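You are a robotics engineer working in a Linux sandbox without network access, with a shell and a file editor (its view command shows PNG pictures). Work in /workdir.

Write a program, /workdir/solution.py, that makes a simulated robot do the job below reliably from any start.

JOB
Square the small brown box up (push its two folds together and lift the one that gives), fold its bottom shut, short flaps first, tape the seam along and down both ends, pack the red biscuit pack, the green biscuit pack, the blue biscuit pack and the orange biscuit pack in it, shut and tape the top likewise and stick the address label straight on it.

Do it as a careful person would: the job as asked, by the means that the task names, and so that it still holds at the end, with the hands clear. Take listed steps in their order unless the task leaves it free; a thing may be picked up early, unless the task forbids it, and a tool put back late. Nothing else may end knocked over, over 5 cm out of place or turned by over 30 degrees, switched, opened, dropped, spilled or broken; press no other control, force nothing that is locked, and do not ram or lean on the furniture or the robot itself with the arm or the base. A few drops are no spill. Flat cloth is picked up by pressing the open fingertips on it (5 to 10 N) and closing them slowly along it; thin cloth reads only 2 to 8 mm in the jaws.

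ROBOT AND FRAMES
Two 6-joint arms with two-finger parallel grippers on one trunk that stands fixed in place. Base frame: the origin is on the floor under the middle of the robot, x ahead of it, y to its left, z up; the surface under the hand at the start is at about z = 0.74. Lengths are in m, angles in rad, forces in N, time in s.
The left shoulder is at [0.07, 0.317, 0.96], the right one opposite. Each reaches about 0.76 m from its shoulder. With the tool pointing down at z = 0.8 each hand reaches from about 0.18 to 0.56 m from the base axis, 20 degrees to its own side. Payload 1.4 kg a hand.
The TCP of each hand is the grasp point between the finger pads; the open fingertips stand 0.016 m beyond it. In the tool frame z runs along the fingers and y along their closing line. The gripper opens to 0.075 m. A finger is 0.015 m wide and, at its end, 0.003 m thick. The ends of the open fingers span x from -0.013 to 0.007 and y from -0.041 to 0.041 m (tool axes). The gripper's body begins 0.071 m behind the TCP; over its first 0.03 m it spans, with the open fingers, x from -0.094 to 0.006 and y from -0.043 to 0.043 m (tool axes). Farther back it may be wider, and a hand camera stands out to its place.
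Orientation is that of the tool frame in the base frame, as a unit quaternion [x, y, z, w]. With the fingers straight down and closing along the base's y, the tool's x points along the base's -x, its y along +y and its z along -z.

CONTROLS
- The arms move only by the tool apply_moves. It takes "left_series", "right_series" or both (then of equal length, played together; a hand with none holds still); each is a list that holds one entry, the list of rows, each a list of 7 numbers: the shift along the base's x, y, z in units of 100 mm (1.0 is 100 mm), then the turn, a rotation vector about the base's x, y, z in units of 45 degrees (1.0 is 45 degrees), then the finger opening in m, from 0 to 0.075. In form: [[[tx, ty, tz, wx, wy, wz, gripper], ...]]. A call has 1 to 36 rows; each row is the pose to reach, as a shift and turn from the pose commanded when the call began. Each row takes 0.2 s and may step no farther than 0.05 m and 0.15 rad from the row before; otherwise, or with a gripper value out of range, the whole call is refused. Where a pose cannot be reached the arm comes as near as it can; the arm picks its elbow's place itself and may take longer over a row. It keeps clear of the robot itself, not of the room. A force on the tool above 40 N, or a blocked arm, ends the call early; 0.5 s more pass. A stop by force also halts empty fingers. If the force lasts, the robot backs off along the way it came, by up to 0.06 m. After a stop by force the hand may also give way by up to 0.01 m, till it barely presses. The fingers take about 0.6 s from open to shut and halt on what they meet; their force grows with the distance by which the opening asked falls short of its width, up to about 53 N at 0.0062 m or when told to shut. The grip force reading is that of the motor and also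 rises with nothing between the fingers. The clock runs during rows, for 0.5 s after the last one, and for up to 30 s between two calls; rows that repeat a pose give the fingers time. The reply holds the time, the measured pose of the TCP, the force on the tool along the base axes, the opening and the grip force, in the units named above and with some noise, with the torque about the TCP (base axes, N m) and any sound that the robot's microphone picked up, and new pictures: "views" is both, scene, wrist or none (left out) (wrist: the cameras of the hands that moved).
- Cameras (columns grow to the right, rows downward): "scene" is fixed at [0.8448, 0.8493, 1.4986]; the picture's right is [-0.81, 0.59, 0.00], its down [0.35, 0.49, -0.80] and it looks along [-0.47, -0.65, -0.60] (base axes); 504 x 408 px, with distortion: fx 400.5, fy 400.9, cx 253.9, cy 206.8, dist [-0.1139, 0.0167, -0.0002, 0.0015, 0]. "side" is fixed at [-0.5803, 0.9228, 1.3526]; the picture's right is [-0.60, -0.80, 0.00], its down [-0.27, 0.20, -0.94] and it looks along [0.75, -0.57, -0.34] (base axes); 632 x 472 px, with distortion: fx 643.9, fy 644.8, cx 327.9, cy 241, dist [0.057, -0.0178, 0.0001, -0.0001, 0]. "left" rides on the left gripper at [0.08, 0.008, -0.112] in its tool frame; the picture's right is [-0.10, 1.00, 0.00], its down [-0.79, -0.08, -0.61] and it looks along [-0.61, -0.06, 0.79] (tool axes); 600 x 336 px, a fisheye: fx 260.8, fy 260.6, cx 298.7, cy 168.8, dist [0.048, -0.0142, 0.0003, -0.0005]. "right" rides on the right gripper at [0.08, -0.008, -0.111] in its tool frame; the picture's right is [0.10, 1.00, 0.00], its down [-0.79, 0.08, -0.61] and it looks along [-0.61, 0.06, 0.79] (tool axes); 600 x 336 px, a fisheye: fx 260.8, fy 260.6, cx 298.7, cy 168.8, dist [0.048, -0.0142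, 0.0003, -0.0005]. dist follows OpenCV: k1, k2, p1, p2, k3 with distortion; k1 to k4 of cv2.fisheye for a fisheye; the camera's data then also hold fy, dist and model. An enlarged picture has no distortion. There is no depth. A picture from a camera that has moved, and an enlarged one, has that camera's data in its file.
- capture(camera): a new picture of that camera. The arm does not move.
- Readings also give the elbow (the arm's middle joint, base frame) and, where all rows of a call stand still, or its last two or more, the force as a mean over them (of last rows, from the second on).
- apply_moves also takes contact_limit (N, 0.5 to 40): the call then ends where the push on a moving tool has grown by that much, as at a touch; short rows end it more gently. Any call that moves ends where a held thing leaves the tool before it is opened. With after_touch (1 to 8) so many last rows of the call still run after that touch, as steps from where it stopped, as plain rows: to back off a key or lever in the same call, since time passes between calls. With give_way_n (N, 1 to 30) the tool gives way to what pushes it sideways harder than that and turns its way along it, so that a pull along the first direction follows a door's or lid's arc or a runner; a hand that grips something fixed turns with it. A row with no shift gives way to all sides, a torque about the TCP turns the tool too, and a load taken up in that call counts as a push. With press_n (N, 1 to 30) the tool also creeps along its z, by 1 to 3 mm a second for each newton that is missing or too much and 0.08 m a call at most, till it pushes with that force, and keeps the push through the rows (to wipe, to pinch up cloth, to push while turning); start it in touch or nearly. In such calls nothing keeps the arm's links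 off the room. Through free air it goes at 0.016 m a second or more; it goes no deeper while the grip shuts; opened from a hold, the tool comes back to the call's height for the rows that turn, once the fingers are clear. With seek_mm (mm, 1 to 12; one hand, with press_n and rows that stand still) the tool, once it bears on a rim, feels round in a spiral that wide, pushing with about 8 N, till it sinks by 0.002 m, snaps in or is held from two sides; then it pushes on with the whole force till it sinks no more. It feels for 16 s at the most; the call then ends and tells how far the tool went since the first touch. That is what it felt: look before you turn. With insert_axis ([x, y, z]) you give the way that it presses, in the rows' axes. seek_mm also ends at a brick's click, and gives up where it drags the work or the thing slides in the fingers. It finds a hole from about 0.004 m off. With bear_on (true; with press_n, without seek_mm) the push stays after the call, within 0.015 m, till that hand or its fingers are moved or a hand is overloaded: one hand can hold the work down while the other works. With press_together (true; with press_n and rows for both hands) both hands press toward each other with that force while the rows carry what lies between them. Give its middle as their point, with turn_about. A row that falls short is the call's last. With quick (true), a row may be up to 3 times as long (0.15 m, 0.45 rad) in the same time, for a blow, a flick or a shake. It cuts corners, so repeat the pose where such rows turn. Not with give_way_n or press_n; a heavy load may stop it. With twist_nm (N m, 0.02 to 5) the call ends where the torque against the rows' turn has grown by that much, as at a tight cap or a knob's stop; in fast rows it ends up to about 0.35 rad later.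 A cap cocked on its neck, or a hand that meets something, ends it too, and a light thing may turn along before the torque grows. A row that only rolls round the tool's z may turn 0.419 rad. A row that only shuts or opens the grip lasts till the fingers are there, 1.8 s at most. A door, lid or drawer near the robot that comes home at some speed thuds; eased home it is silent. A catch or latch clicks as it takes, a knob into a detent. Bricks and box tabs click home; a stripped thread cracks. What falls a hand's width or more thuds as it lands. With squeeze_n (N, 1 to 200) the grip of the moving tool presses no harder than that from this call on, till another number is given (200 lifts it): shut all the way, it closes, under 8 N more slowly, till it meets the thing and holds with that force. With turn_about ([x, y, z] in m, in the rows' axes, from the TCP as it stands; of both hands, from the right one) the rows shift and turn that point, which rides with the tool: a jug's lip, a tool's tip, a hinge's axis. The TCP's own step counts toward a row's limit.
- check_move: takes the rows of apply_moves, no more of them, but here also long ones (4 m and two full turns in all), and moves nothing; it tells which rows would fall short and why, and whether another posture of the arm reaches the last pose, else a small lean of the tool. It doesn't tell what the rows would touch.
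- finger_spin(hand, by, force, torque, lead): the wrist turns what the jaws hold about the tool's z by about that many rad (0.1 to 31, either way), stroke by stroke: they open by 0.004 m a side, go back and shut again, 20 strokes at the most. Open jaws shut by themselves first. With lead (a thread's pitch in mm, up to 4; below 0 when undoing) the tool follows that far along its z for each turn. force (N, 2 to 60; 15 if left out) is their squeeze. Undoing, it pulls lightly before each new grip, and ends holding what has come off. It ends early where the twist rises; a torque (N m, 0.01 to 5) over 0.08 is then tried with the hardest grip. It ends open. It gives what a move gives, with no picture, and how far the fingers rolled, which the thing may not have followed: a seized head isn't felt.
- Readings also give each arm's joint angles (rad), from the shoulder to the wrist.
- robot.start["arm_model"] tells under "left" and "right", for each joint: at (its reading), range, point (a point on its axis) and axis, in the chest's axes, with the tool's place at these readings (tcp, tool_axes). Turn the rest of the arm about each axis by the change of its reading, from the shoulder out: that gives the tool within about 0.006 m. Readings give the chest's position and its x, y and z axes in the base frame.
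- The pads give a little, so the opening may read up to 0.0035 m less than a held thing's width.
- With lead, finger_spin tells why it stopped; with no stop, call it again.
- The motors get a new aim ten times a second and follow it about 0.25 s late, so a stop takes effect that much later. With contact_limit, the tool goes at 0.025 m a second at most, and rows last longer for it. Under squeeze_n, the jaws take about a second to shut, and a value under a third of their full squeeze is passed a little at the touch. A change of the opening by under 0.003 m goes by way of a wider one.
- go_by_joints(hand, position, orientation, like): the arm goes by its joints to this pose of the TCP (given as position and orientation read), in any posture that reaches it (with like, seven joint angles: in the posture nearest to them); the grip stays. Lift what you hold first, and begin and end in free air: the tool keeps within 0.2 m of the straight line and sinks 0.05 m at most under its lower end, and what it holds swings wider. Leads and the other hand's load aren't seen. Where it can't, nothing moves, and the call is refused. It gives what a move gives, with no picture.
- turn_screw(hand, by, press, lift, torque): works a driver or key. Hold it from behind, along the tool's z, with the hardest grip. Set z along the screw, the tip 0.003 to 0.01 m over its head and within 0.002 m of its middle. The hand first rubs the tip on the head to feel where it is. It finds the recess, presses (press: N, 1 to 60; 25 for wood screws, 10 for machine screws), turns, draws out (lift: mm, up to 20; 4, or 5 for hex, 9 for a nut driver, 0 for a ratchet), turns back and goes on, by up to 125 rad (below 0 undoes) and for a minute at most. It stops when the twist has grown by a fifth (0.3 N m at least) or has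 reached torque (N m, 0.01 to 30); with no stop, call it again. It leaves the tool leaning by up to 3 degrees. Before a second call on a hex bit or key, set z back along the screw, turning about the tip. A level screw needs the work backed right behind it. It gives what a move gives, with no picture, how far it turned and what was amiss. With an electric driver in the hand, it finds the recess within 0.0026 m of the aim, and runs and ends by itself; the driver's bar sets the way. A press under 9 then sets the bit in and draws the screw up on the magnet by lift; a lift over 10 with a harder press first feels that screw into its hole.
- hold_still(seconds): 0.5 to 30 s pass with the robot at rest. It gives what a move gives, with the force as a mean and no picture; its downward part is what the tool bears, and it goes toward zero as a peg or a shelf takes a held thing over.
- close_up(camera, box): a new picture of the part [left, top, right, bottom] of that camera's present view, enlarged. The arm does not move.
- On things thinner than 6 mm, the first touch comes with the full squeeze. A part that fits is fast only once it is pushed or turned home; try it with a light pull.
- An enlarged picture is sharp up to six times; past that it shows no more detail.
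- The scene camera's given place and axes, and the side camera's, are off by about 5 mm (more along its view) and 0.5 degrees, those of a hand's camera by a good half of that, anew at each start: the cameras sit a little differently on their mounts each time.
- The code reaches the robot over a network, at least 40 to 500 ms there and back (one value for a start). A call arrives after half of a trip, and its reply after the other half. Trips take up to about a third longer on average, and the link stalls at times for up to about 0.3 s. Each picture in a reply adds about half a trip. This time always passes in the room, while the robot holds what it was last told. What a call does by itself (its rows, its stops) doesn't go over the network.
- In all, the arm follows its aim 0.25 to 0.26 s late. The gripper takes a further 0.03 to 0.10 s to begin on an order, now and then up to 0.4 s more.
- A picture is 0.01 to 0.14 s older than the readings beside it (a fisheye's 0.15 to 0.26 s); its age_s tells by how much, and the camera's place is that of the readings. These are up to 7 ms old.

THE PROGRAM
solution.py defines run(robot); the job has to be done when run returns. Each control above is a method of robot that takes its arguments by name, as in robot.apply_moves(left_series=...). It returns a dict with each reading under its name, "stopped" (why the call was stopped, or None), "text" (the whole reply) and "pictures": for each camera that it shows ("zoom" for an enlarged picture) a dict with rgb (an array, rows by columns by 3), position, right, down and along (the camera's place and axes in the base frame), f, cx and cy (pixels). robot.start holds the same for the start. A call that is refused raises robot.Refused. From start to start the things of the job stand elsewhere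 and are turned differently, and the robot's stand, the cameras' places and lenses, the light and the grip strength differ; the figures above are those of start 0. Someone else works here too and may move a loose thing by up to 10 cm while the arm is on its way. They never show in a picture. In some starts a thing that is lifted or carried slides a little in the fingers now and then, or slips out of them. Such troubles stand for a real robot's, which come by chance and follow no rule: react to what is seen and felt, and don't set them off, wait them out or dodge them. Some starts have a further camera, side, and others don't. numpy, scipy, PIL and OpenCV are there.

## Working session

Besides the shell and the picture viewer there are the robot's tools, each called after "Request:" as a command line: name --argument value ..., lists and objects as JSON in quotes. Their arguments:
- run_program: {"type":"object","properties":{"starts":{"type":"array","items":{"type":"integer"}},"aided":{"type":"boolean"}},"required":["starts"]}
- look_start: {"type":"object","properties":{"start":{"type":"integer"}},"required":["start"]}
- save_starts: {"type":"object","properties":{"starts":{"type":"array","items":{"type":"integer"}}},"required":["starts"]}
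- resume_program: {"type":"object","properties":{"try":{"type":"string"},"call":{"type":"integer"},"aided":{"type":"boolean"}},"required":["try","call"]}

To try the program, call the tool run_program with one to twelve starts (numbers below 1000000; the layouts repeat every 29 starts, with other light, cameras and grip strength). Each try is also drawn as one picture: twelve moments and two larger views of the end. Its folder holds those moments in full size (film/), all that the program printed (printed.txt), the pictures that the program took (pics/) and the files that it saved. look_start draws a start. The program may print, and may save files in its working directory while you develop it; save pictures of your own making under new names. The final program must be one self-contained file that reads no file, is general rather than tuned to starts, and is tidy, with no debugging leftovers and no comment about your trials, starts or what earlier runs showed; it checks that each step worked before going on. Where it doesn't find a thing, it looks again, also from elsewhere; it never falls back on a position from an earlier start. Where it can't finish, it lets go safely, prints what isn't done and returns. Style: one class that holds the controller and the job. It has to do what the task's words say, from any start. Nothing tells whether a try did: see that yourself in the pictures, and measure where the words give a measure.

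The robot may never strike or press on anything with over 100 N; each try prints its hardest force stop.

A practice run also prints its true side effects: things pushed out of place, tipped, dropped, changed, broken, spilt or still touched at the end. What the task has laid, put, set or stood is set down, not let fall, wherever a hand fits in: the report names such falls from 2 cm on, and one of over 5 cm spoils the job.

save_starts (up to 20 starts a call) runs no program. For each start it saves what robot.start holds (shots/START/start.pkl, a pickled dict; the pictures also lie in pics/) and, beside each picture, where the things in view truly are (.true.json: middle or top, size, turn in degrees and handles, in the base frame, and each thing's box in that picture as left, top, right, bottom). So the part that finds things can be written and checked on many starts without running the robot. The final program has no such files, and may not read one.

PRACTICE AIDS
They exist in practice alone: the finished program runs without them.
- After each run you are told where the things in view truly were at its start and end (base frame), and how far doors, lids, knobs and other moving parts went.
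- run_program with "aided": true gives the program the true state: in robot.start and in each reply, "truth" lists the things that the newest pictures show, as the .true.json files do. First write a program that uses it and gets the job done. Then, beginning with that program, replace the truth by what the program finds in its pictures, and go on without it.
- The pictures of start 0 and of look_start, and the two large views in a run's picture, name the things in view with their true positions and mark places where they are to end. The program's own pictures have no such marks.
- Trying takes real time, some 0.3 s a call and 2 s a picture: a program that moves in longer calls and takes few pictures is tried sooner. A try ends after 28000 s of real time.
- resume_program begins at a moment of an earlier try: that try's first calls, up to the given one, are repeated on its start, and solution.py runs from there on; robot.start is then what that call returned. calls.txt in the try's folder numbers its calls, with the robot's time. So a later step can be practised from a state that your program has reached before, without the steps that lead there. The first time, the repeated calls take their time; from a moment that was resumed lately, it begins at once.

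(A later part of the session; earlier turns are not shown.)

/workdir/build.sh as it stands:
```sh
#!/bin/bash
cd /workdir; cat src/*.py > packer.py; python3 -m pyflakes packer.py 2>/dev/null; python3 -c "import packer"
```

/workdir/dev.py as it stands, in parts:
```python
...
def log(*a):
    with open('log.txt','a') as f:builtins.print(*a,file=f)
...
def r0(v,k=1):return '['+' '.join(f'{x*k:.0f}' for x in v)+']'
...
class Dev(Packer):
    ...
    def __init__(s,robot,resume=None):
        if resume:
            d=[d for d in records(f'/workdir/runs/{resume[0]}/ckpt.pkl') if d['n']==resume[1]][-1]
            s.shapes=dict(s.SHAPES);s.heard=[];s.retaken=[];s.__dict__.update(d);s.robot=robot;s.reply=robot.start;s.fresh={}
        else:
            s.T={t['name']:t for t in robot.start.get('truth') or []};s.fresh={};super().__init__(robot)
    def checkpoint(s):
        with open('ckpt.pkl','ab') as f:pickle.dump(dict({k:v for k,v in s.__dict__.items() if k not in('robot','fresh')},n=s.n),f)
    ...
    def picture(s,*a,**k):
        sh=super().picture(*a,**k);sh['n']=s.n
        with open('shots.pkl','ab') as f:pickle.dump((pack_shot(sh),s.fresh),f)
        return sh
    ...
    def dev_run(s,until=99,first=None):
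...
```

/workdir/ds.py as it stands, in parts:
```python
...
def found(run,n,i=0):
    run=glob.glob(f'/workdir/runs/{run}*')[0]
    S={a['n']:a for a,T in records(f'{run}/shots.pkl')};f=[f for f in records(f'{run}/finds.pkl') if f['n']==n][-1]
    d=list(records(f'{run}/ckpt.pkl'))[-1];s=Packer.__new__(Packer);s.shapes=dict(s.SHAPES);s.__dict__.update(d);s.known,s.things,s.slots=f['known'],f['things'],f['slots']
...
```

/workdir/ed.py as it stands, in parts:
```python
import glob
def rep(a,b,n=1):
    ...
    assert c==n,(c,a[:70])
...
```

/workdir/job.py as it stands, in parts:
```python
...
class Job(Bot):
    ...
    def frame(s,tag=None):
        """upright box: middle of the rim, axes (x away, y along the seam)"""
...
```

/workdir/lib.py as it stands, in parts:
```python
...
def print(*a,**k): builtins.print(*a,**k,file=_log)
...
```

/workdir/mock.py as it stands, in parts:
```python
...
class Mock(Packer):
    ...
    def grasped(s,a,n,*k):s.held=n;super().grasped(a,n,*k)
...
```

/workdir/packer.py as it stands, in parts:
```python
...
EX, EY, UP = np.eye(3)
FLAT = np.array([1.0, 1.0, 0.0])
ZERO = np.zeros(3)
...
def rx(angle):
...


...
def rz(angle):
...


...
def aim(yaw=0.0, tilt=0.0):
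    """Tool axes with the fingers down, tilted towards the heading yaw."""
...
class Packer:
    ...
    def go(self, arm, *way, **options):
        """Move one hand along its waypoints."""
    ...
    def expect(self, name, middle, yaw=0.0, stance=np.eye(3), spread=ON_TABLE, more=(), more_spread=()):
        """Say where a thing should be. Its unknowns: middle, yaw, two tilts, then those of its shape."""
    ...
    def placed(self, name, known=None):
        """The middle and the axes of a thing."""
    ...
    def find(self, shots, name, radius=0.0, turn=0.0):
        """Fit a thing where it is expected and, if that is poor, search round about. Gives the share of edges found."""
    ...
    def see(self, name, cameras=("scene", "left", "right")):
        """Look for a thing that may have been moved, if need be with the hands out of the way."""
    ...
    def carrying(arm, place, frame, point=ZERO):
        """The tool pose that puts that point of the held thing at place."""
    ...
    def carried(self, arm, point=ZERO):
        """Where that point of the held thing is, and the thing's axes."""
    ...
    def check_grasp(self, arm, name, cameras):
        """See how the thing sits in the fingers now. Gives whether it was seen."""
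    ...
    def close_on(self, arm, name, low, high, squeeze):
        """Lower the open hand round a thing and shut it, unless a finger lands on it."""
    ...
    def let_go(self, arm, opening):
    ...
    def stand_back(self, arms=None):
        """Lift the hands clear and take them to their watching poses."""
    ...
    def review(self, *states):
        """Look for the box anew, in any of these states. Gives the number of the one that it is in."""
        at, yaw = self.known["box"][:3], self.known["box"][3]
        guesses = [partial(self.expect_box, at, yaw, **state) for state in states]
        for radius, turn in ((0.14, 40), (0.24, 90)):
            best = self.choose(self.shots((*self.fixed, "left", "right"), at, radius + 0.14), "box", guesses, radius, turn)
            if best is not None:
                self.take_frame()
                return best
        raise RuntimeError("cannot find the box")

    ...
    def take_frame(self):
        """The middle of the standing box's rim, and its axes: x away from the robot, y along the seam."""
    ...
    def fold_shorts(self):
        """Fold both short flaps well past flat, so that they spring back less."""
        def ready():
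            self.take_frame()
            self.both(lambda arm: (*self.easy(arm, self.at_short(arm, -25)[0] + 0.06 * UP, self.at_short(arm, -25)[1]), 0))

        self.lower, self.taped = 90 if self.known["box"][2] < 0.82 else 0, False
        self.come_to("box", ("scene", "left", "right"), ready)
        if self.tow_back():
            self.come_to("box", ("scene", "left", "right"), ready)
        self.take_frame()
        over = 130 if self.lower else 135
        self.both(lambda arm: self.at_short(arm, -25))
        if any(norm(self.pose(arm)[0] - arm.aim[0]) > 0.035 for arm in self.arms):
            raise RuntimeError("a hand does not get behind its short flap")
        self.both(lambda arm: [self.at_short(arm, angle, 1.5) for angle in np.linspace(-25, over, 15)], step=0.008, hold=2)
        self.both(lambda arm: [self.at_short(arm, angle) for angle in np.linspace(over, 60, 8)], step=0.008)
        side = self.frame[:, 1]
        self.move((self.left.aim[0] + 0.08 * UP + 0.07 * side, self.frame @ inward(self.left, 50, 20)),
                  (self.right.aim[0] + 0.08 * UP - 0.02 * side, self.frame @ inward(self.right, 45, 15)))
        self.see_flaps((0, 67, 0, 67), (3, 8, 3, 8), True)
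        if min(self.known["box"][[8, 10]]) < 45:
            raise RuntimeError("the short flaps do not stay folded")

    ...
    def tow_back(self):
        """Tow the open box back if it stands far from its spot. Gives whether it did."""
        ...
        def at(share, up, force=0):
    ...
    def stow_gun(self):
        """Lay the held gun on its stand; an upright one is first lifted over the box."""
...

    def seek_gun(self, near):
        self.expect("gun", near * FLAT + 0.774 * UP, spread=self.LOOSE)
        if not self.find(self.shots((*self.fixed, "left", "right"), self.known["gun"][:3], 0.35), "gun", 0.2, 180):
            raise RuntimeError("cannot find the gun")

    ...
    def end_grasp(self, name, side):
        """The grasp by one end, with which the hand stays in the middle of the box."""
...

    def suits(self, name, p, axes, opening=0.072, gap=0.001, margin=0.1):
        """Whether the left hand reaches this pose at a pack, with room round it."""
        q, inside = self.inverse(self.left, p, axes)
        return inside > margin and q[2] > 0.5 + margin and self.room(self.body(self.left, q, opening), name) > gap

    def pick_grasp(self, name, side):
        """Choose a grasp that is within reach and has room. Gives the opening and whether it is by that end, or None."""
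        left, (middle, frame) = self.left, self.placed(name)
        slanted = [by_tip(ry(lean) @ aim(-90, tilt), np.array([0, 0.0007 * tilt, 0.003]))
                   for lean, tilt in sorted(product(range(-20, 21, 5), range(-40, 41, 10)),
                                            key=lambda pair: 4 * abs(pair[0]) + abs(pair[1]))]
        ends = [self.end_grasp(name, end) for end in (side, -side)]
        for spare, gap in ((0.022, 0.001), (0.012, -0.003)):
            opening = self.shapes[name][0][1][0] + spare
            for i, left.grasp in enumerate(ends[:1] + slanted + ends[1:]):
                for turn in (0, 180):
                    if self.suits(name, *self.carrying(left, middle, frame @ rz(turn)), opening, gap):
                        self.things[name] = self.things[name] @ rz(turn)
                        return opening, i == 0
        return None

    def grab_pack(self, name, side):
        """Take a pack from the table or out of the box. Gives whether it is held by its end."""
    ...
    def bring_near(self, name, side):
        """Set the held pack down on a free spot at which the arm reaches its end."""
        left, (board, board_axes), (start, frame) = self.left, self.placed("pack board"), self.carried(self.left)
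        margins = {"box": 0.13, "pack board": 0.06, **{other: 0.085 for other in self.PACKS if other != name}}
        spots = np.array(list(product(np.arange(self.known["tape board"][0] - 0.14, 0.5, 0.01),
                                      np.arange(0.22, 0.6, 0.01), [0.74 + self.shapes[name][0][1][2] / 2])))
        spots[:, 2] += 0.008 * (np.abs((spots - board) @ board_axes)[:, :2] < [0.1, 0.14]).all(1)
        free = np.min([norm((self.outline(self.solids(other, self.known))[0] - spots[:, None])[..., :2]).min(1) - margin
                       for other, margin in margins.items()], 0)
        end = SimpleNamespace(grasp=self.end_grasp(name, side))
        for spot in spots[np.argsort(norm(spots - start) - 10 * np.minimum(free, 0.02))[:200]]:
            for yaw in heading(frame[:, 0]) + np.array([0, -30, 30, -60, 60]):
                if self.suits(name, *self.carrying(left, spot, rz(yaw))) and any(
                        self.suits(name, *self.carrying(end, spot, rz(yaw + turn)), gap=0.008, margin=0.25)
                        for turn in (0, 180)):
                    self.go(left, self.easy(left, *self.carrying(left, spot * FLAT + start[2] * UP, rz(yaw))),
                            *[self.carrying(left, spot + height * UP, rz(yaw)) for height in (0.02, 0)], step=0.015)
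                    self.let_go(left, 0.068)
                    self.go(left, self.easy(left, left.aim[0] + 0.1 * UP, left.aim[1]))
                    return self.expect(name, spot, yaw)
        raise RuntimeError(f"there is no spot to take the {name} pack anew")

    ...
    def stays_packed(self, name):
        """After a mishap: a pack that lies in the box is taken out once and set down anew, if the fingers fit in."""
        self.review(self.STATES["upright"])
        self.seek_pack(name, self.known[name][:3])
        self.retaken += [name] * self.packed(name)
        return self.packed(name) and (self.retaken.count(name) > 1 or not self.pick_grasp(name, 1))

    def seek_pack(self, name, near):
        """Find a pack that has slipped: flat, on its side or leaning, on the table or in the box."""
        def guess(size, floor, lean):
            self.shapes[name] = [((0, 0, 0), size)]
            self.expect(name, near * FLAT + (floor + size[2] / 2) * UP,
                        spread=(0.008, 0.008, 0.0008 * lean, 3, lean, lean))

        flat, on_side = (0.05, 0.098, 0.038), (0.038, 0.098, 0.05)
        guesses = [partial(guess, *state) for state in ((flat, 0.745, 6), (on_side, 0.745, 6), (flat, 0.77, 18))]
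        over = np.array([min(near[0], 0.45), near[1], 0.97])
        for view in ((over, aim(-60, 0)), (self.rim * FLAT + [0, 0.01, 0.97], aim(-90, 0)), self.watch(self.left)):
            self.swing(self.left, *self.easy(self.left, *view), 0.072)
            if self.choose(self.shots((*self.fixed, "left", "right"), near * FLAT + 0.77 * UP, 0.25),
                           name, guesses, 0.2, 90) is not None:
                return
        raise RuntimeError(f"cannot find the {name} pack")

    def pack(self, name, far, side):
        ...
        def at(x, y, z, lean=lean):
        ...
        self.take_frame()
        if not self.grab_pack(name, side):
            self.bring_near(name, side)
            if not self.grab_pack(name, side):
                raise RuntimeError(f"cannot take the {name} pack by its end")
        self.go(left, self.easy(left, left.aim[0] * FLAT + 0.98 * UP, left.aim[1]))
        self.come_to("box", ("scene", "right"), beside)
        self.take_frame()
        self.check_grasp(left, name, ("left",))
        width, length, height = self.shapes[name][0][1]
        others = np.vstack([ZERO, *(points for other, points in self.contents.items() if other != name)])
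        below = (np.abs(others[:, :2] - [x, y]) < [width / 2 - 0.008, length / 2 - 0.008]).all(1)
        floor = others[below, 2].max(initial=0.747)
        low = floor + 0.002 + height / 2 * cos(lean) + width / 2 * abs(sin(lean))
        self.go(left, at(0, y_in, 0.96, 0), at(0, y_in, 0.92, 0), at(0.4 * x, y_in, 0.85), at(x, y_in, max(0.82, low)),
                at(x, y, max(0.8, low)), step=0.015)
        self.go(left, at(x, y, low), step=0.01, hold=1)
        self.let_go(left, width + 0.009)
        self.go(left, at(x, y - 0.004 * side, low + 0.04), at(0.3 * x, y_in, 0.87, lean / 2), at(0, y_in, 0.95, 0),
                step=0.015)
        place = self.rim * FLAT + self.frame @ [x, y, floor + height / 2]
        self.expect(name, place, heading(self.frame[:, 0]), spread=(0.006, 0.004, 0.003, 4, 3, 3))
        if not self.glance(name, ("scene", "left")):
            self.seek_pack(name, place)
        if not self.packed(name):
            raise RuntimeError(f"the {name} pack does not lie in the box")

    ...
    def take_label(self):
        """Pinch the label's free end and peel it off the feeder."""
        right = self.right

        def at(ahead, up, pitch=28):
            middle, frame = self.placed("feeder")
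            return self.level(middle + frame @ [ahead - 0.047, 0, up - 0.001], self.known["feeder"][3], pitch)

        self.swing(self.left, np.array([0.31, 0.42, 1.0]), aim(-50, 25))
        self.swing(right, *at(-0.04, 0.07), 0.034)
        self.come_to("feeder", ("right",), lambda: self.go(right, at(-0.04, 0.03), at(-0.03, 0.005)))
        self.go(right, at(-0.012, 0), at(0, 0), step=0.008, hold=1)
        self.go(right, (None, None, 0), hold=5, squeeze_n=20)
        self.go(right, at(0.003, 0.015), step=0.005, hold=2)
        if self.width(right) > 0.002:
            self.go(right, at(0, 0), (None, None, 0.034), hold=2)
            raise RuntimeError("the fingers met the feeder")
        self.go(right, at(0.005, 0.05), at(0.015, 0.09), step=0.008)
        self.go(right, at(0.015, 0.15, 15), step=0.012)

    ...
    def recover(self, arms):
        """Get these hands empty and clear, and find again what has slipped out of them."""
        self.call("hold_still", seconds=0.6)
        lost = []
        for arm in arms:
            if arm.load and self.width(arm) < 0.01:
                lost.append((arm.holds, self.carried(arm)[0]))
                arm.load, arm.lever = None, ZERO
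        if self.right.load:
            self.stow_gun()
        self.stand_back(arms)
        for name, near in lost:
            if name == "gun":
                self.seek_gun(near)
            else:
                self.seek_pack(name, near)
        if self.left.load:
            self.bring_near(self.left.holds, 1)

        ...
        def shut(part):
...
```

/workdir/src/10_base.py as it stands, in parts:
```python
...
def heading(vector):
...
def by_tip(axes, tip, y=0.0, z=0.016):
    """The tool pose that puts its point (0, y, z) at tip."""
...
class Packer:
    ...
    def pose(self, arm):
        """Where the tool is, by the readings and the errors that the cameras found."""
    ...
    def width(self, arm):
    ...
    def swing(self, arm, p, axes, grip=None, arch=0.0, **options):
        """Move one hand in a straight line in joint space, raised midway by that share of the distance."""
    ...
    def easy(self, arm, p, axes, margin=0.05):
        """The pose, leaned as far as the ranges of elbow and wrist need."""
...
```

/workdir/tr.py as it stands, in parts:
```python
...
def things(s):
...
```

View /workdir/pics/a.png

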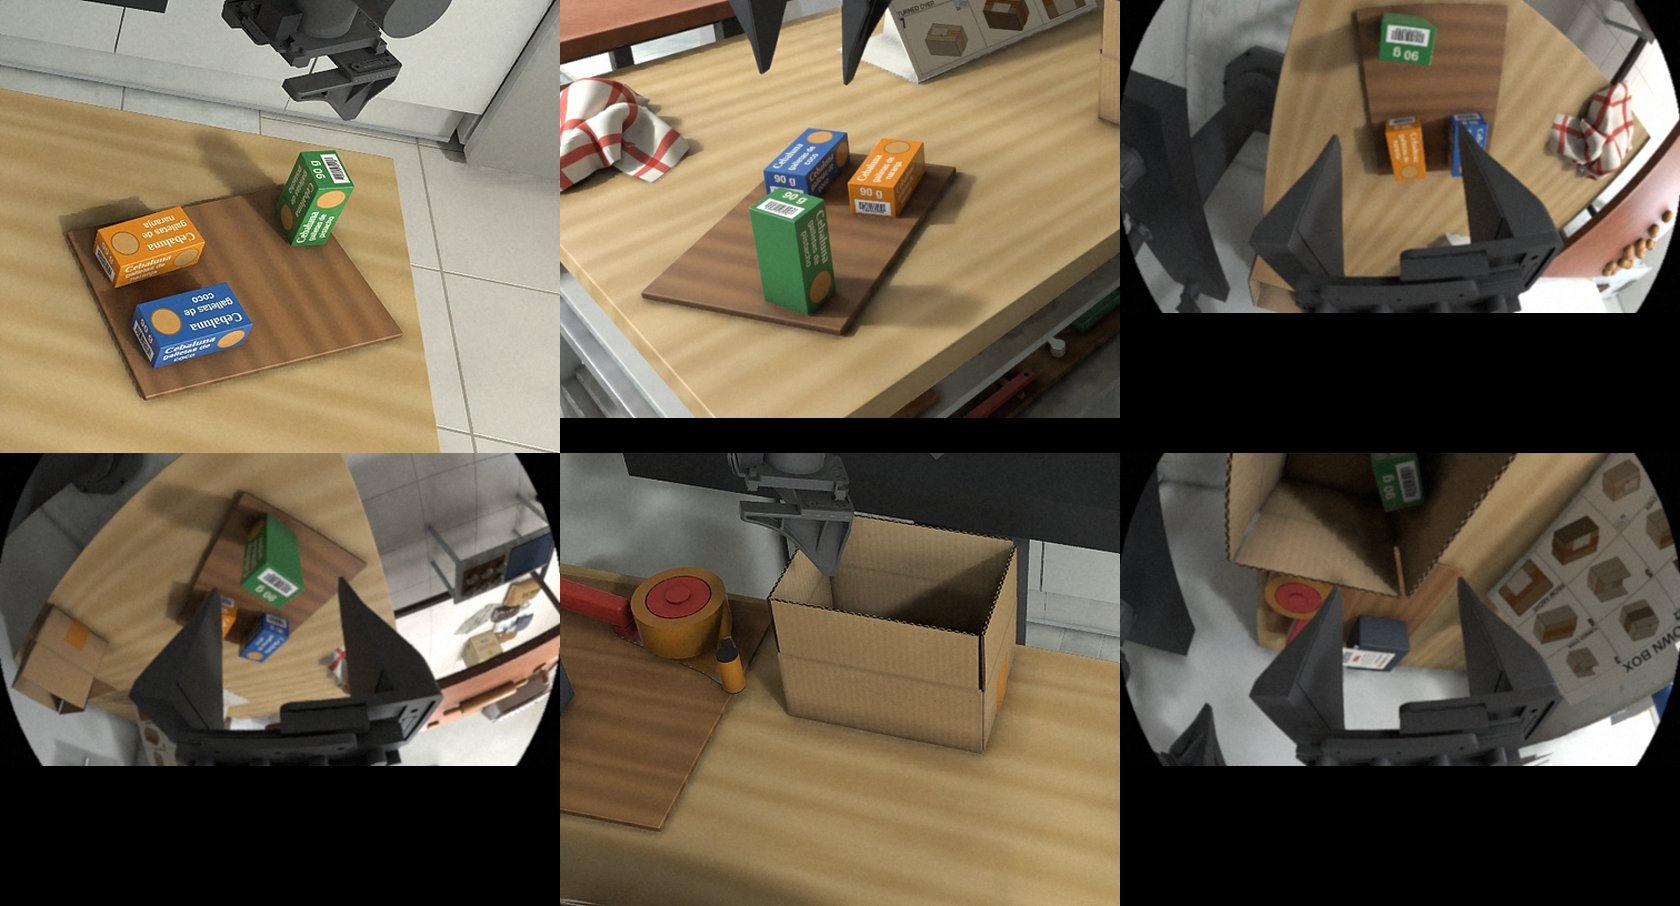

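```bash
cd /workdir && cat > /tmp/e.py <<'E'
from ed import *
rep('''        ends = [self.end_grasp(name, end) for end in (side, -side)]
''','''        ends = [self.end_grasp(name, end) for end in (side, -side) if not self.on_end(name)]
''')
rep('''                        return opening, i == 0
''','''                        return opening, bool(ends) and i == 0
''')
rep('''    def suits(self, name''','''    def on_end(self, name):
        return self.shapes[name][0][1][2] > 0.09

    def suits(self, name''')
rep('''        """Set the held pack down on a free spot at which the arm reaches its end."""''',
'''        """Set the held pack down where the arm reaches its end; one that stood on end is left leaning, to tip over."""''')
rep('''            for yaw in heading(frame[:, 0]) + np.array([0, -30, 30, -60, 60]):
                if self.suits(name, *self.carrying(left, spot, rz(yaw))) and any(
                        self.suits(name, *self.carrying(end, spot, rz(yaw + turn)), gap=0.008, margin=0.25)
                        for turn in (0, 180)):
                    self.go(left, self.easy(left, *self.carrying(left, spot * FLAT + start[2] * UP, rz(yaw))),
                            *[self.carrying(left, spot + height * UP, rz(yaw)) for height in (0.02, 0)], step=0.015)
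                    self.let_go(left, 0.068)
                    self.go(left, self.easy(left, left.aim[0] + 0.1 * UP, left.aim[1]))
                    return self.expect(name, spot, yaw)
''','''            for yaw, lean in product(heading(frame[:, 0]) + np.array([0, -30, 30, -60, 60]),
                                     (45, -45) if self.on_end(name) else (0,)):
                axes = rz(yaw) @ rx(lean)
                place = spot + 0.03 * np.sign(lean) * rz(yaw)[:, 1]
                if self.suits(name, *self.carrying(left, place, axes)) and any(
                        self.suits(name, *self.carrying(end, spot, rz(yaw + turn)), gap=0.008, margin=0.25)
                        for turn in (0, 180)):
                    self.go(left, self.easy(left, *self.carrying(left, place * FLAT + start[2] * UP, rz(yaw))),
                            *[self.carrying(left, place + height * UP, axes) for height in (0.02, 0)], step=0.015)
                    self.let_go(left, 0.068)
                    self.go(left, self.easy(left, left.aim[0] + 0.1 * UP, left.aim[1]))
                    self.expect(name, spot, yaw)
                    return self.seek_pack(name) if lean else None
''')
rep('''        self.seek_pack(name, self.known[name][:3])
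''','''        self.seek_pack(name)
''')
rep('''    def seek_pack(self, name, near):
        """Find a pack that has slipped: flat, on its side or leaning, on the table or in the box."""''',
'''    def seek_pack(self, name):
        """Find a pack after a mishap: flat, on its side, on end or leaning, on the table or in the box."""''')
rep('''        flat, on_side = (0.05, 0.098, 0.038), (0.038, 0.098, 0.05)
        guesses = [partial(guess, *state) for state in ((flat, 0.745, 6), (on_side, 0.745, 6), (flat, 0.77, 18))]
''','''        near, flat = self.known[name][:3], self.SHAPES[name][0][1]
        guesses = [partial(guess, *state) for state in ((flat, 0.745, 6), ((0.038, 0.098, 0.05), 0.745, 6),
                                                        ((0.05, 0.038, 0.098), 0.745, 6), (flat, 0.77, 18))]
''')
rep('''            self.swing(self.left, *self.easy(self.left, *view), 0.072)''','''            self.swing(self.left, *self.easy(self.left, *view), 0.072, arch=0.25)''')
rep('''            self.seek_pack(name, place)
''','''            self.seek_pack(name)
''')
rep('''        self.take_frame()
        if not self.grab_pack(name, side):
            self.bring_near''','''        self.tow_back()
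        if not self.grab_pack(name, side):
            self.bring_near''')
rep('''        self.check_grasp(left, name, ("left",))
        width''','''        if not self.check_grasp(left, name, ("left",)):
            raise RuntimeError(f"the {name} pack has shifted in the hand")
        width''')
rep('''        lost = []
        for arm in arms:
            if arm.load and self.width(arm) < 0.01:
                lost.append((arm.holds, self.carried(arm)[0]))
                arm.load, arm.lever = None, ZERO
        if self.right.load:
            self.stow_gun()
        self.stand_back(arms)
        for name, near in lost:
            if name == "gun":
                self.seek_gun(near)
            else:
                self.seek_pack(name, near)
''','''        lost = [arm for arm in arms if arm.load and self.width(arm) < 0.01]
        for arm in lost:
            self.expect(arm.holds, self.carried(arm)[0])
            arm.load, arm.lever = None, ZERO
        if self.right.load:
            self.stow_gun()
        self.stand_back(arms)
        if any(arm is self.right for arm in lost):
            self.seek_gun()
''')
rep('''"""Get these hands empty and clear, and find again what has slipped out of them."""''','''"""Get these hands empty and clear, and note where a thing has slipped out of them."""''')
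rep('''    def seek_gun(self, near):
        self.expect("gun", near * FLAT + 0.774 * UP, spread=self.LOOSE)''','''    def seek_gun(self):
        self.expect("gun", self.known["gun"][:3] * FLAT + 0.774 * UP, spread=self.LOOSE)''')
# --- label
rep('''        self.go(right, (None, None, 0), hold=5, squeeze_n=20)
        self.go(right, at(0.003, 0.015), step=0.005, hold=2)
''','''        # The lower finger bends the end up to the fingers' slant before they shut.
        self.go(right, (*at(0.003, 0.008), 0.012), step=0.002, hold=1, squeeze_n=20)
        with suppress(RuntimeError):  # the first touch on thin paper can trip the force stop
            self.go(right, (*at(0.004, 0.011), 0), hold=4)
        self.go(right, at(0.004, 0.016), step=0.005, hold=2)
''')
E
PYTHONPATH=.:$PYTHONPATH python3 /tmp/e.py && ./build.sh; cat > /tmp/t.py <<'E'
import sys;sys.path.insert(0,'/workdir')
from ds import *
for n,near in((379,(.462,.568)),(430,(.434,-.023))):
    s,shots,f=found('073_start64',n);k,doubt,things=f['before'];s.shapes=dict(s.SHAPES)
    for size,floor,lean in(((.05,.098,.038),.745,6),((.05,.038,.098),.745,6)):
        s.known,s.doubt,s.things=dict(k),doubt.copy(),dict(things);s.shapes['green']=[((0,0,0),size)]
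        s.expect('green',(*near,floor+size[2]/2),spread=(.008,.008,.0008*lean,3,lean,lean))
        print(n,size,round(s.find(shots,'green',.2,90),2),s.known['green'])
E
python3 /tmp/t.py
```

```text
379 (0.05, 0.098, 0.038) 0.0 [0.462 0.568 0.764 0.    0.    0.   ]
379 (0.05, 0.038, 0.098) 0.92 [ 0.442  0.604  0.796 17.165 -0.241  0.062]
430 (0.05, 0.098, 0.038) 0.65 [ 0.463 -0.031  0.764 33.38   0.688  1.761]
430 (0.05, 0.038, 0.098) 0.58 [  0.468  -0.054   0.793 -65.295   1.06   -4.344]
```

```bash
cd /workdir && cat >> dev.py <<'E'
    def stage_on_end(s,name):
        L=s.left;s.take_frame();s.see(name,('scene','left'));m,F=s.placed(name)
        for turn,tilt in product((0,180),(40,-40)):
            L.grasp=by_tip(aim(-90,tilt),np.array([0,0.0007*tilt,0.003]));Fr=F@rz(turn)
            if not s.suits(name,*s.carrying(L,m,Fr),gap=-.002):continue
            for dy,sg in product((0,30,-30,60,-60),(90,-90)):
                G=Fr@rz(dy)@rx(sg);pl=m+.031*UP;p,A=s.carrying(L,pl,G)
                if A[2,2]<-.5 and s.suits(name,p,A,gap=-.002):
                    s.things[name]=s.things[name]@rz(turn)
                    p,A=s.carrying(L,m,Fr);s.swing(L,*s.easy(L,p+.06*UP,A),.072,arch=.3);s.see(name,('left',))
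                    s.close_on(L,name,.033,.06,25);s.grasped(L,name,.9)
                    s.go(L,s.carrying(L,m+.07*UP,Fr),s.carrying(L,pl+.04*UP,G),s.carrying(L,pl,G),step=.012);s.let_go(L,.072)
                    s.go(L,s.easy(L,L.aim[0]+.12*UP,L.aim[1]));s.stand_back();return True
    def end_test(s):
        for name in('red','green','blue','orange'):
            if s.stage_on_end(name):break
        else:return log('cannot stage')
        log('== staged',name);s.seek_pack(name);log('  on end',s.on_end(name))
        for i in range(3):
            ok=s.grab_pack(name,1);log('  by end',ok)
            s.bring_near(name,1)
            if ok:break
        s.stand_back()
    def label_test(s):
        log('== label');s.take_label();s.picture('scene',s.pose(s.right)[0],.15);log('  label',s.fresh.get('address label'),r0(s.pose(s.right)[0],1e3))
    def extra(s,*tests):
        for t in tests:
            try:t()
            except Exception as e:
                log('FAILED',repr(e),[f'{f.name}:{f.lineno}' for f in traceback.extract_tb(e.__traceback__)][1:]);s.checkpoint()
                with suppress(Exception):s.recover(s.arms)
E
sed -i "s/s.heard=\[\];s.retaken=\[\];/s.heard=[];s.retaken=[];s.contents={};/" dev.py
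cat > solution.py <<'F'
import sys
sys.path.insert(0,'/workdir')
from dev import *
def run(robot):
    s=Dev(robot);s.limit=2;s.dev_run(2);s.extra(s.stand_back,s.end_test,s.label_test)
F
timeout 250 python3 mock.py 3 2>&1 | tail -30
```

```text
9 above:1491 l lean x1 3:-6
11 above:1491 l lean x1 3:-6
```

```bash
cd /workdir && cat solution.py && ls && wc -l packer.py dev.py
```

```text
import sys
sys.path.insert(0,'/workdir')
from dev import *
def run(robot):
    s=Dev(robot);s.limit=2;s.dev_run(2);s.extra(s.stand_back,s.end_test,s.label_test)
__pycache__
body.py
build.sh
cal0.pkl
cal0.py
cal2.pkl
clr.py
design.pkl
dev.py
ds.py
ed.py
err.pkl
full.sh
hand.py
jfit.py
job.py
kin.py
l.sh
lay.py
lib.py
mock.py
mont.py
mv.py
old
packer.py
packopt.py
pics
reach.py
reach2.py
refit.py
res.sh
runs
shots
show.py
sm.py
solution.py
src
st.py
start0
stroke045.py
t_arch.py
t_cal.py
t_cal2.py
t_design.py
t_err.py
t_find.py
t_fing.py
t_gun.py
t_reg.py
t_reg2.py
t_room.py
t_shorts.py
t_slide.py
tr.py
v.sh
vis.py
  1747 packer.py
   179 dev.py
  1926 total
```

Request:
run_program --starts '[47,45,16,42,36,60,62,39,37,34,40,29]' --aided true

```text
start 47: the program ran to its end; ended at 374 s after 196 calls; force stops 0; side effects: order label is still touched; picture: runs/074_start47/film.png
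truly, at the start (base frame, m): small brown box middle [0.445, 0.205, 0.742], turned -90.0 degrees; red biscuit pack middle [0.47, 0.515, 0.767], turned 104.0 degrees; small brown box inside top [0.402, 0.205, 0.818], turned -90.0 degrees; green biscuit pack middle [0.561, 0.545, 0.767], turned 107.0 degrees; blue biscuit pack middle [0.425, 0.651, 0.767], turned 110.0 degrees; orange biscuit pack middle [0.516, 0.681, 0.767], turned 113.0 degrees; address label middle [0.5, -0.335, 0.823], turned -90.0 degrees; small brown box back bottom flap middle [0.358, 0.055, 0.751], turned to 0.0 degrees (shut 90.0, open 0.0); small brown box right bottom flap middle [0.362, 0.02, 0.744], turned to -0.0 degrees (shut 90.0, open 0.0); small brown box back wall middle [0.445, 0.055, 0.751], turned to 178.0 degrees (shut 90.0, open 0.0); small brown box front bottom flap middle [0.358, 0.205, 0.742], turned to 0.0 degrees (shut 90.0, open 0.0); small brown box left bottom flap middle [0.362, 0.24, 0.748], turned to 0.0 degrees (shut 90.0, open 0.0); red tape gun middle [0.454, -0.173, 0.777], turned 5.0 degrees; small brown box back top flap middle [0.531, 0.055, 0.751], turned to 0.0 degrees (shut 90.0, open 0.0); small brown box left wall middle [0.445, 0.24, 0.748], turned to 2.0 degrees (shut 90.0, open 0.0); pack board middle [0.493, 0.598, 0.744], turned 18.0 degrees
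truly, at the end (base frame, m): small brown box middle [0.35, 0.165, 0.742], turned -90.0 degrees; red biscuit pack middle [0.336, 0.47, 0.759], turned 135.0 degrees; small brown box inside top [0.308, 0.165, 0.818], turned -90.0 degrees; green biscuit pack middle [0.561, 0.545, 0.767], turned 107.0 degrees; blue biscuit pack middle [0.425, 0.651, 0.767], turned 110.0 degrees; orange biscuit pack middle [0.516, 0.681, 0.767], turned 113.0 degrees; address label middle [0.499, -0.341, 0.947], turned -91.0 degrees; label feeder middle [0.526, -0.335, 0.785], turned -90.0 degrees; small brown box left wall middle [0.351, 0.269, 0.818], turned to 84.1 degrees (shut 90.0, open 0.0); small brown box left bottom flap middle [0.268, 0.269, 0.818], turned to 0.0 degrees (shut 90.0, open 0.0); tape board middle [0.455, -0.255, 0.744], turned -90.0 degrees; red tape gun middle [0.454, -0.173, 0.777], turned 5.0 degrees; small brown box left top flap middle [0.433, 0.268, 0.818], turned to 1.2 degrees (shut 90.0, open 0.0); small brown box back wall middle [0.35, 0.15, 0.895], turned to 95.9 degrees (shut 90.0, open 0.0); small brown box back bottom flap middle [0.264, 0.15, 0.895], turned to 0.0 degrees (shut 90.0, open 0.0); small brown box back top flap middle [0.436, 0.149, 0.895], turned to 0.0 degrees (shut 90.0, open 0.0)
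truly, parts that move: small brown box back bottom flap turns from 90 (shut) to 0 (open) degrees: 0 at the start, 0 to 0 on the way, 0 at the end; small brown box right bottom flap turns from 90 (shut) to 0 (open) degrees: -0 at the start, -0 to -0 on the way, 0 at the end; small brown box back wall turns from 90 (shut) to 0 (open) degrees: 178 at the start, 45 to 178 on the way, 95.9 at the end; small brown box front bottom flap turns from 90 (shut) to 0 (open) degrees: 0 at the start, 0 to 0.1 on the way, 0.1 at the end; small brown box left bottom flap turns from 90 (shut) to 0 (open) degrees: 0 at the start, 0 to 0 on the way, 0 at the end; small brown box back top flap turns from 90 (shut) to 0 (open) degrees: 0 at the start, 0 to 0 on the way, 0 at the end; small brown box left wall turns from 90 (shut) to 0 (open) degrees: 2 at the start, 2 to 135 on the way, 84.1 at the end; small brown box left top flap turns from 90 (shut) to 0 (open) degrees: 0 at the start, 0 to 4.4 on the way, 1.2 at the end

start 45: the program ran to its end; ended at 354 s after 193 calls; force stops 0; side effects: order label is still touched; picture: runs/074_start45/film.png
truly, at the start (base frame, m): small brown box middle [0.413, 0.043, 0.742], turned -5.0 degrees; red biscuit pack middle [0.511, 0.414, 0.767], turned -76.0 degrees; small brown box inside top [0.409, 0.001, 0.818], turned -5.0 degrees; green biscuit pack middle [0.42, 0.383, 0.767], turned -73.0 degrees; blue biscuit pack middle [0.557, 0.278, 0.767], turned -70.0 degrees; orange biscuit pack middle [0.466, 0.247, 0.767], turned -67.0 degrees; address label middle [0.495, -0.486, 0.823], turned -88.0 degrees; pack board middle [0.489, 0.33, 0.744], turned -161.0 degrees; tape board middle [0.448, -0.407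, 0.744], turned -88.0 degrees; red tape gun middle [0.444, -0.325, 0.777], turned 7.0 degrees; small brown box left top flap middle [0.385, 0.128, 0.748], turned to 0.0 degrees (shut 90.0, open 0.0); small brown box front top flap middle [0.42, 0.129, 0.742], turned to 0.0 degrees (shut 90.0, open 0.0); label feeder middle [0.521, -0.485, 0.785], turned -88.0 degrees; small brown box left wall middle [0.378, 0.046, 0.748], turned to 2.0 degrees (shut 90.0, open 0.0); small brown box back top flap middle [0.569, 0.116, 0.751], turned to 0.0 degrees (shut 90.0, open 0.0); small brown box right top flap middle [0.604, 0.11, 0.744], turned to -0.0 degrees (shut 90.0, open 0.0)
truly, at the end (base frame, m): small brown box middle [0.362, 0.0, 0.742], turned -89.0 degrees; red biscuit pack middle [0.469, 0.568, 0.759], turned 105.0 degrees; green biscuit pack middle [0.421, 0.383, 0.767], turned -73.0 degrees; blue biscuit pack middle [0.558, 0.278, 0.767], turned -70.0 degrees; orange biscuit pack middle [0.467, 0.248, 0.767], turned -67.0 degrees; address label middle [0.502, -0.481, 0.945], turned -88.0 degrees; label feeder middle [0.521, -0.485, 0.785], turned -88.0 degrees; tape board middle [0.448, -0.407, 0.744], turned -88.0 degrees; red tape gun middle [0.444, -0.325, 0.777], turned 7.0 degrees; pack board middle [0.489, 0.331, 0.744], turned -161.0 degrees; small brown box left bottom flap middle [0.278, 0.103, 0.818], turned to 0.0 degrees (shut 90.0, open 0.0); small brown box left wall middle [0.36, 0.104, 0.818], turned to 84.1 degrees (shut 90.0, open 0.0); small brown box left top flap middle [0.443, 0.105, 0.818], turned to 1.3 degrees (shut 90.0, open 0.0); small brown box right top flap middle [0.446, -0.118, 0.818], turned to 0.0 degrees (shut 90.0,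 open 0.0); small brown box right wall middle [0.364, -0.119, 0.818], turned to 84.1 degrees (shut 90.0, open 0.0); small brown box right bottom flap middle [0.281, -0.121, 0.818], turned to 0.0 degrees (shut 90.0, open 0.0)
truly, parts that move: small brown box left top flap turns from 90 (shut) to 0 (open) degrees: 0 at the start, 0 to 4.8 on the way, 1.3 at the end; small brown box front top flap turns from 90 (shut) to 0 (open) degrees: 0 at the start, 0 to 0.1 on the way, 0.1 at the end; small brown box left wall turns from 90 (shut) to 0 (open) degrees: 2 at the start, 2 to 135 on the way, 84.1 at the end; small brown box back top flap turns from 90 (shut) to 0 (open) degrees: 0 at the start, 0 to 0 on the way, 0 at the end; small brown box right top flap turns from 90 (shut) to 0 (open) degrees: -0 at the start, -0 to -0 on the way, 0 at the end; small brown box left bottom flap turns from 90 (shut) to 0 (open) degrees: 0 at the start, 0 to 0 on the way, 0 at the end; small brown box front bottom flap turns from 90 (shut) to 0 (open) degrees: 0 at the start, 0 to 0.1 on the way, 0.1 at the end; small brown box back wall turns from 90 (shut) to 0 (open) degrees: 178 at the start, 45 to 178 on the way, 95.9 at the end

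start 16: the program ran to its end; ended at 366 s after 188 calls; force stops 0; side effects: order label is still touched; picture: runs/074_start16/film.png
truly, at the start (base frame, m): small brown box middle [0.413, 0.043, 0.742], turned -5.0 degrees; red biscuit pack middle [0.511, 0.414, 0.767], turned -76.0 degrees; small brown box inside top [0.409, 0.001, 0.818], turned -5.0 degrees; green biscuit pack middle [0.42, 0.383, 0.767], turned -73.0 degrees; blue biscuit pack middle [0.557, 0.278, 0.767], turned -70.0 degrees; orange biscuit pack middle [0.466, 0.247, 0.767], turned -67.0 degrees; address label middle [0.495, -0.486, 0.823], turned -88.0 degrees; tape board middle [0.448, -0.407, 0.744], turned -88.0 degrees; red tape gun middle [0.444, -0.325, 0.777], turned 7.0 degrees; label feeder middle [0.521, -0.485, 0.785], turned -88.0 degrees; small brown box left top flap middle [0.385, 0.128, 0.748], turned to 0.0 degrees (shut 90.0, open 0.0); pack board middle [0.489, 0.33, 0.744], turned -161.0 degrees; small brown box front top flap middle [0.42, 0.129, 0.742], turned to 0.0 degrees (shut 90.0, open 0.0); small brown box left wall middle [0.378, 0.046, 0.748], turned to 2.0 degrees (shut 90.0, open 0.0); small brown box back top flap middle [0.569, 0.116, 0.751], turned to 0.0 degrees (shut 90.0, open 0.0); small brown box left bottom flap middle [0.371, -0.036, 0.748], turned to 0.0 degrees (shut 90.0, open 0.0)
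truly, at the end (base frame, m): small brown box middle [0.366, -0.004, 0.742], turned -92.0 degrees; red biscuit pack middle [0.481, 0.571, 0.759], turned 106.0 degrees; small brown box inside top [0.324, -0.003, 0.818], turned -92.0 degrees; green biscuit pack middle [0.424, 0.382, 0.767], turned -71.0 degrees; blue biscuit pack middle [0.564, 0.281, 0.767], turned -68.0 degrees; orange biscuit pack middle [0.474, 0.248, 0.767], turned -65.0 degrees; address label middle [0.502, -0.479, 0.946], turned -87.0 degrees; label feeder middle [0.521, -0.485, 0.785], turned -88.0 degrees; tape board middle [0.448, -0.407, 0.744], turned -88.0 degrees; red tape gun middle [0.444, -0.325, 0.777], turned 7.0 degrees; pack board middle [0.495, 0.332, 0.744], turned -159.0 degrees; small brown box left bottom flap middle [0.288, 0.103, 0.819], turned to 0.0 degrees (shut 90.0, open 0.0); small brown box left wall middle [0.37, 0.1, 0.819], turned to 84.2 degrees (shut 90.0, open 0.0); small brown box right top flap middle [0.444, -0.126, 0.818], turned to 0.0 degrees (shut 90.0, open 0.0); small brown box left top flap middle [0.453, 0.096, 0.818], turned to 1.3 degrees (shut 90.0, open 0.0); small brown box right wall middle [0.362, -0.123, 0.818], turned to 84.2 degrees (shut 90.0, open 0.0)
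truly, parts that move: small brown box left top flap turns from 90 (shut) to 0 (open) degrees: 0 at the start, 0 to 4.3 on the way, 1.3 at the end; small brown box front top flap turns from 90 (shut) to 0 (open) degrees: 0 at the start, 0 to 0.2 on the way, 0.2 at the end; small brown box left wall turns from 90 (shut) to 0 (open) degrees: 2 at the start, 2 to 135 on the way, 84.2 at the end; small brown box back top flap turns from 90 (shut) to 0 (open) degrees: 0 at the start, 0 to 0 on the way, 0 at the end; small brown box left bottom flap turns from 90 (shut) to 0 (open) degrees: 0 at the start, 0 to 0 on the way, 0 at the end; small brown box front bottom flap turns from 90 (shut) to 0 (open) degrees: 0 at the start, 0 to 0.1 on the way, 0.1 at the end; small brown box back bottom flap turns from 90 (shut) to 0 (open) degrees: 0 at the start, 0 to 0.5 on the way, 0.4 at the end; small brown box right top flap turns from 90 (shut) to 0 (open) degrees: -0 at the start, -0 to -0 on the way, 0 at the end

start 42: the program ran to its end; ended at 329 s after 178 calls; force stops 0; side effects: order label is still touched; picture: runs/074_start42/film.png
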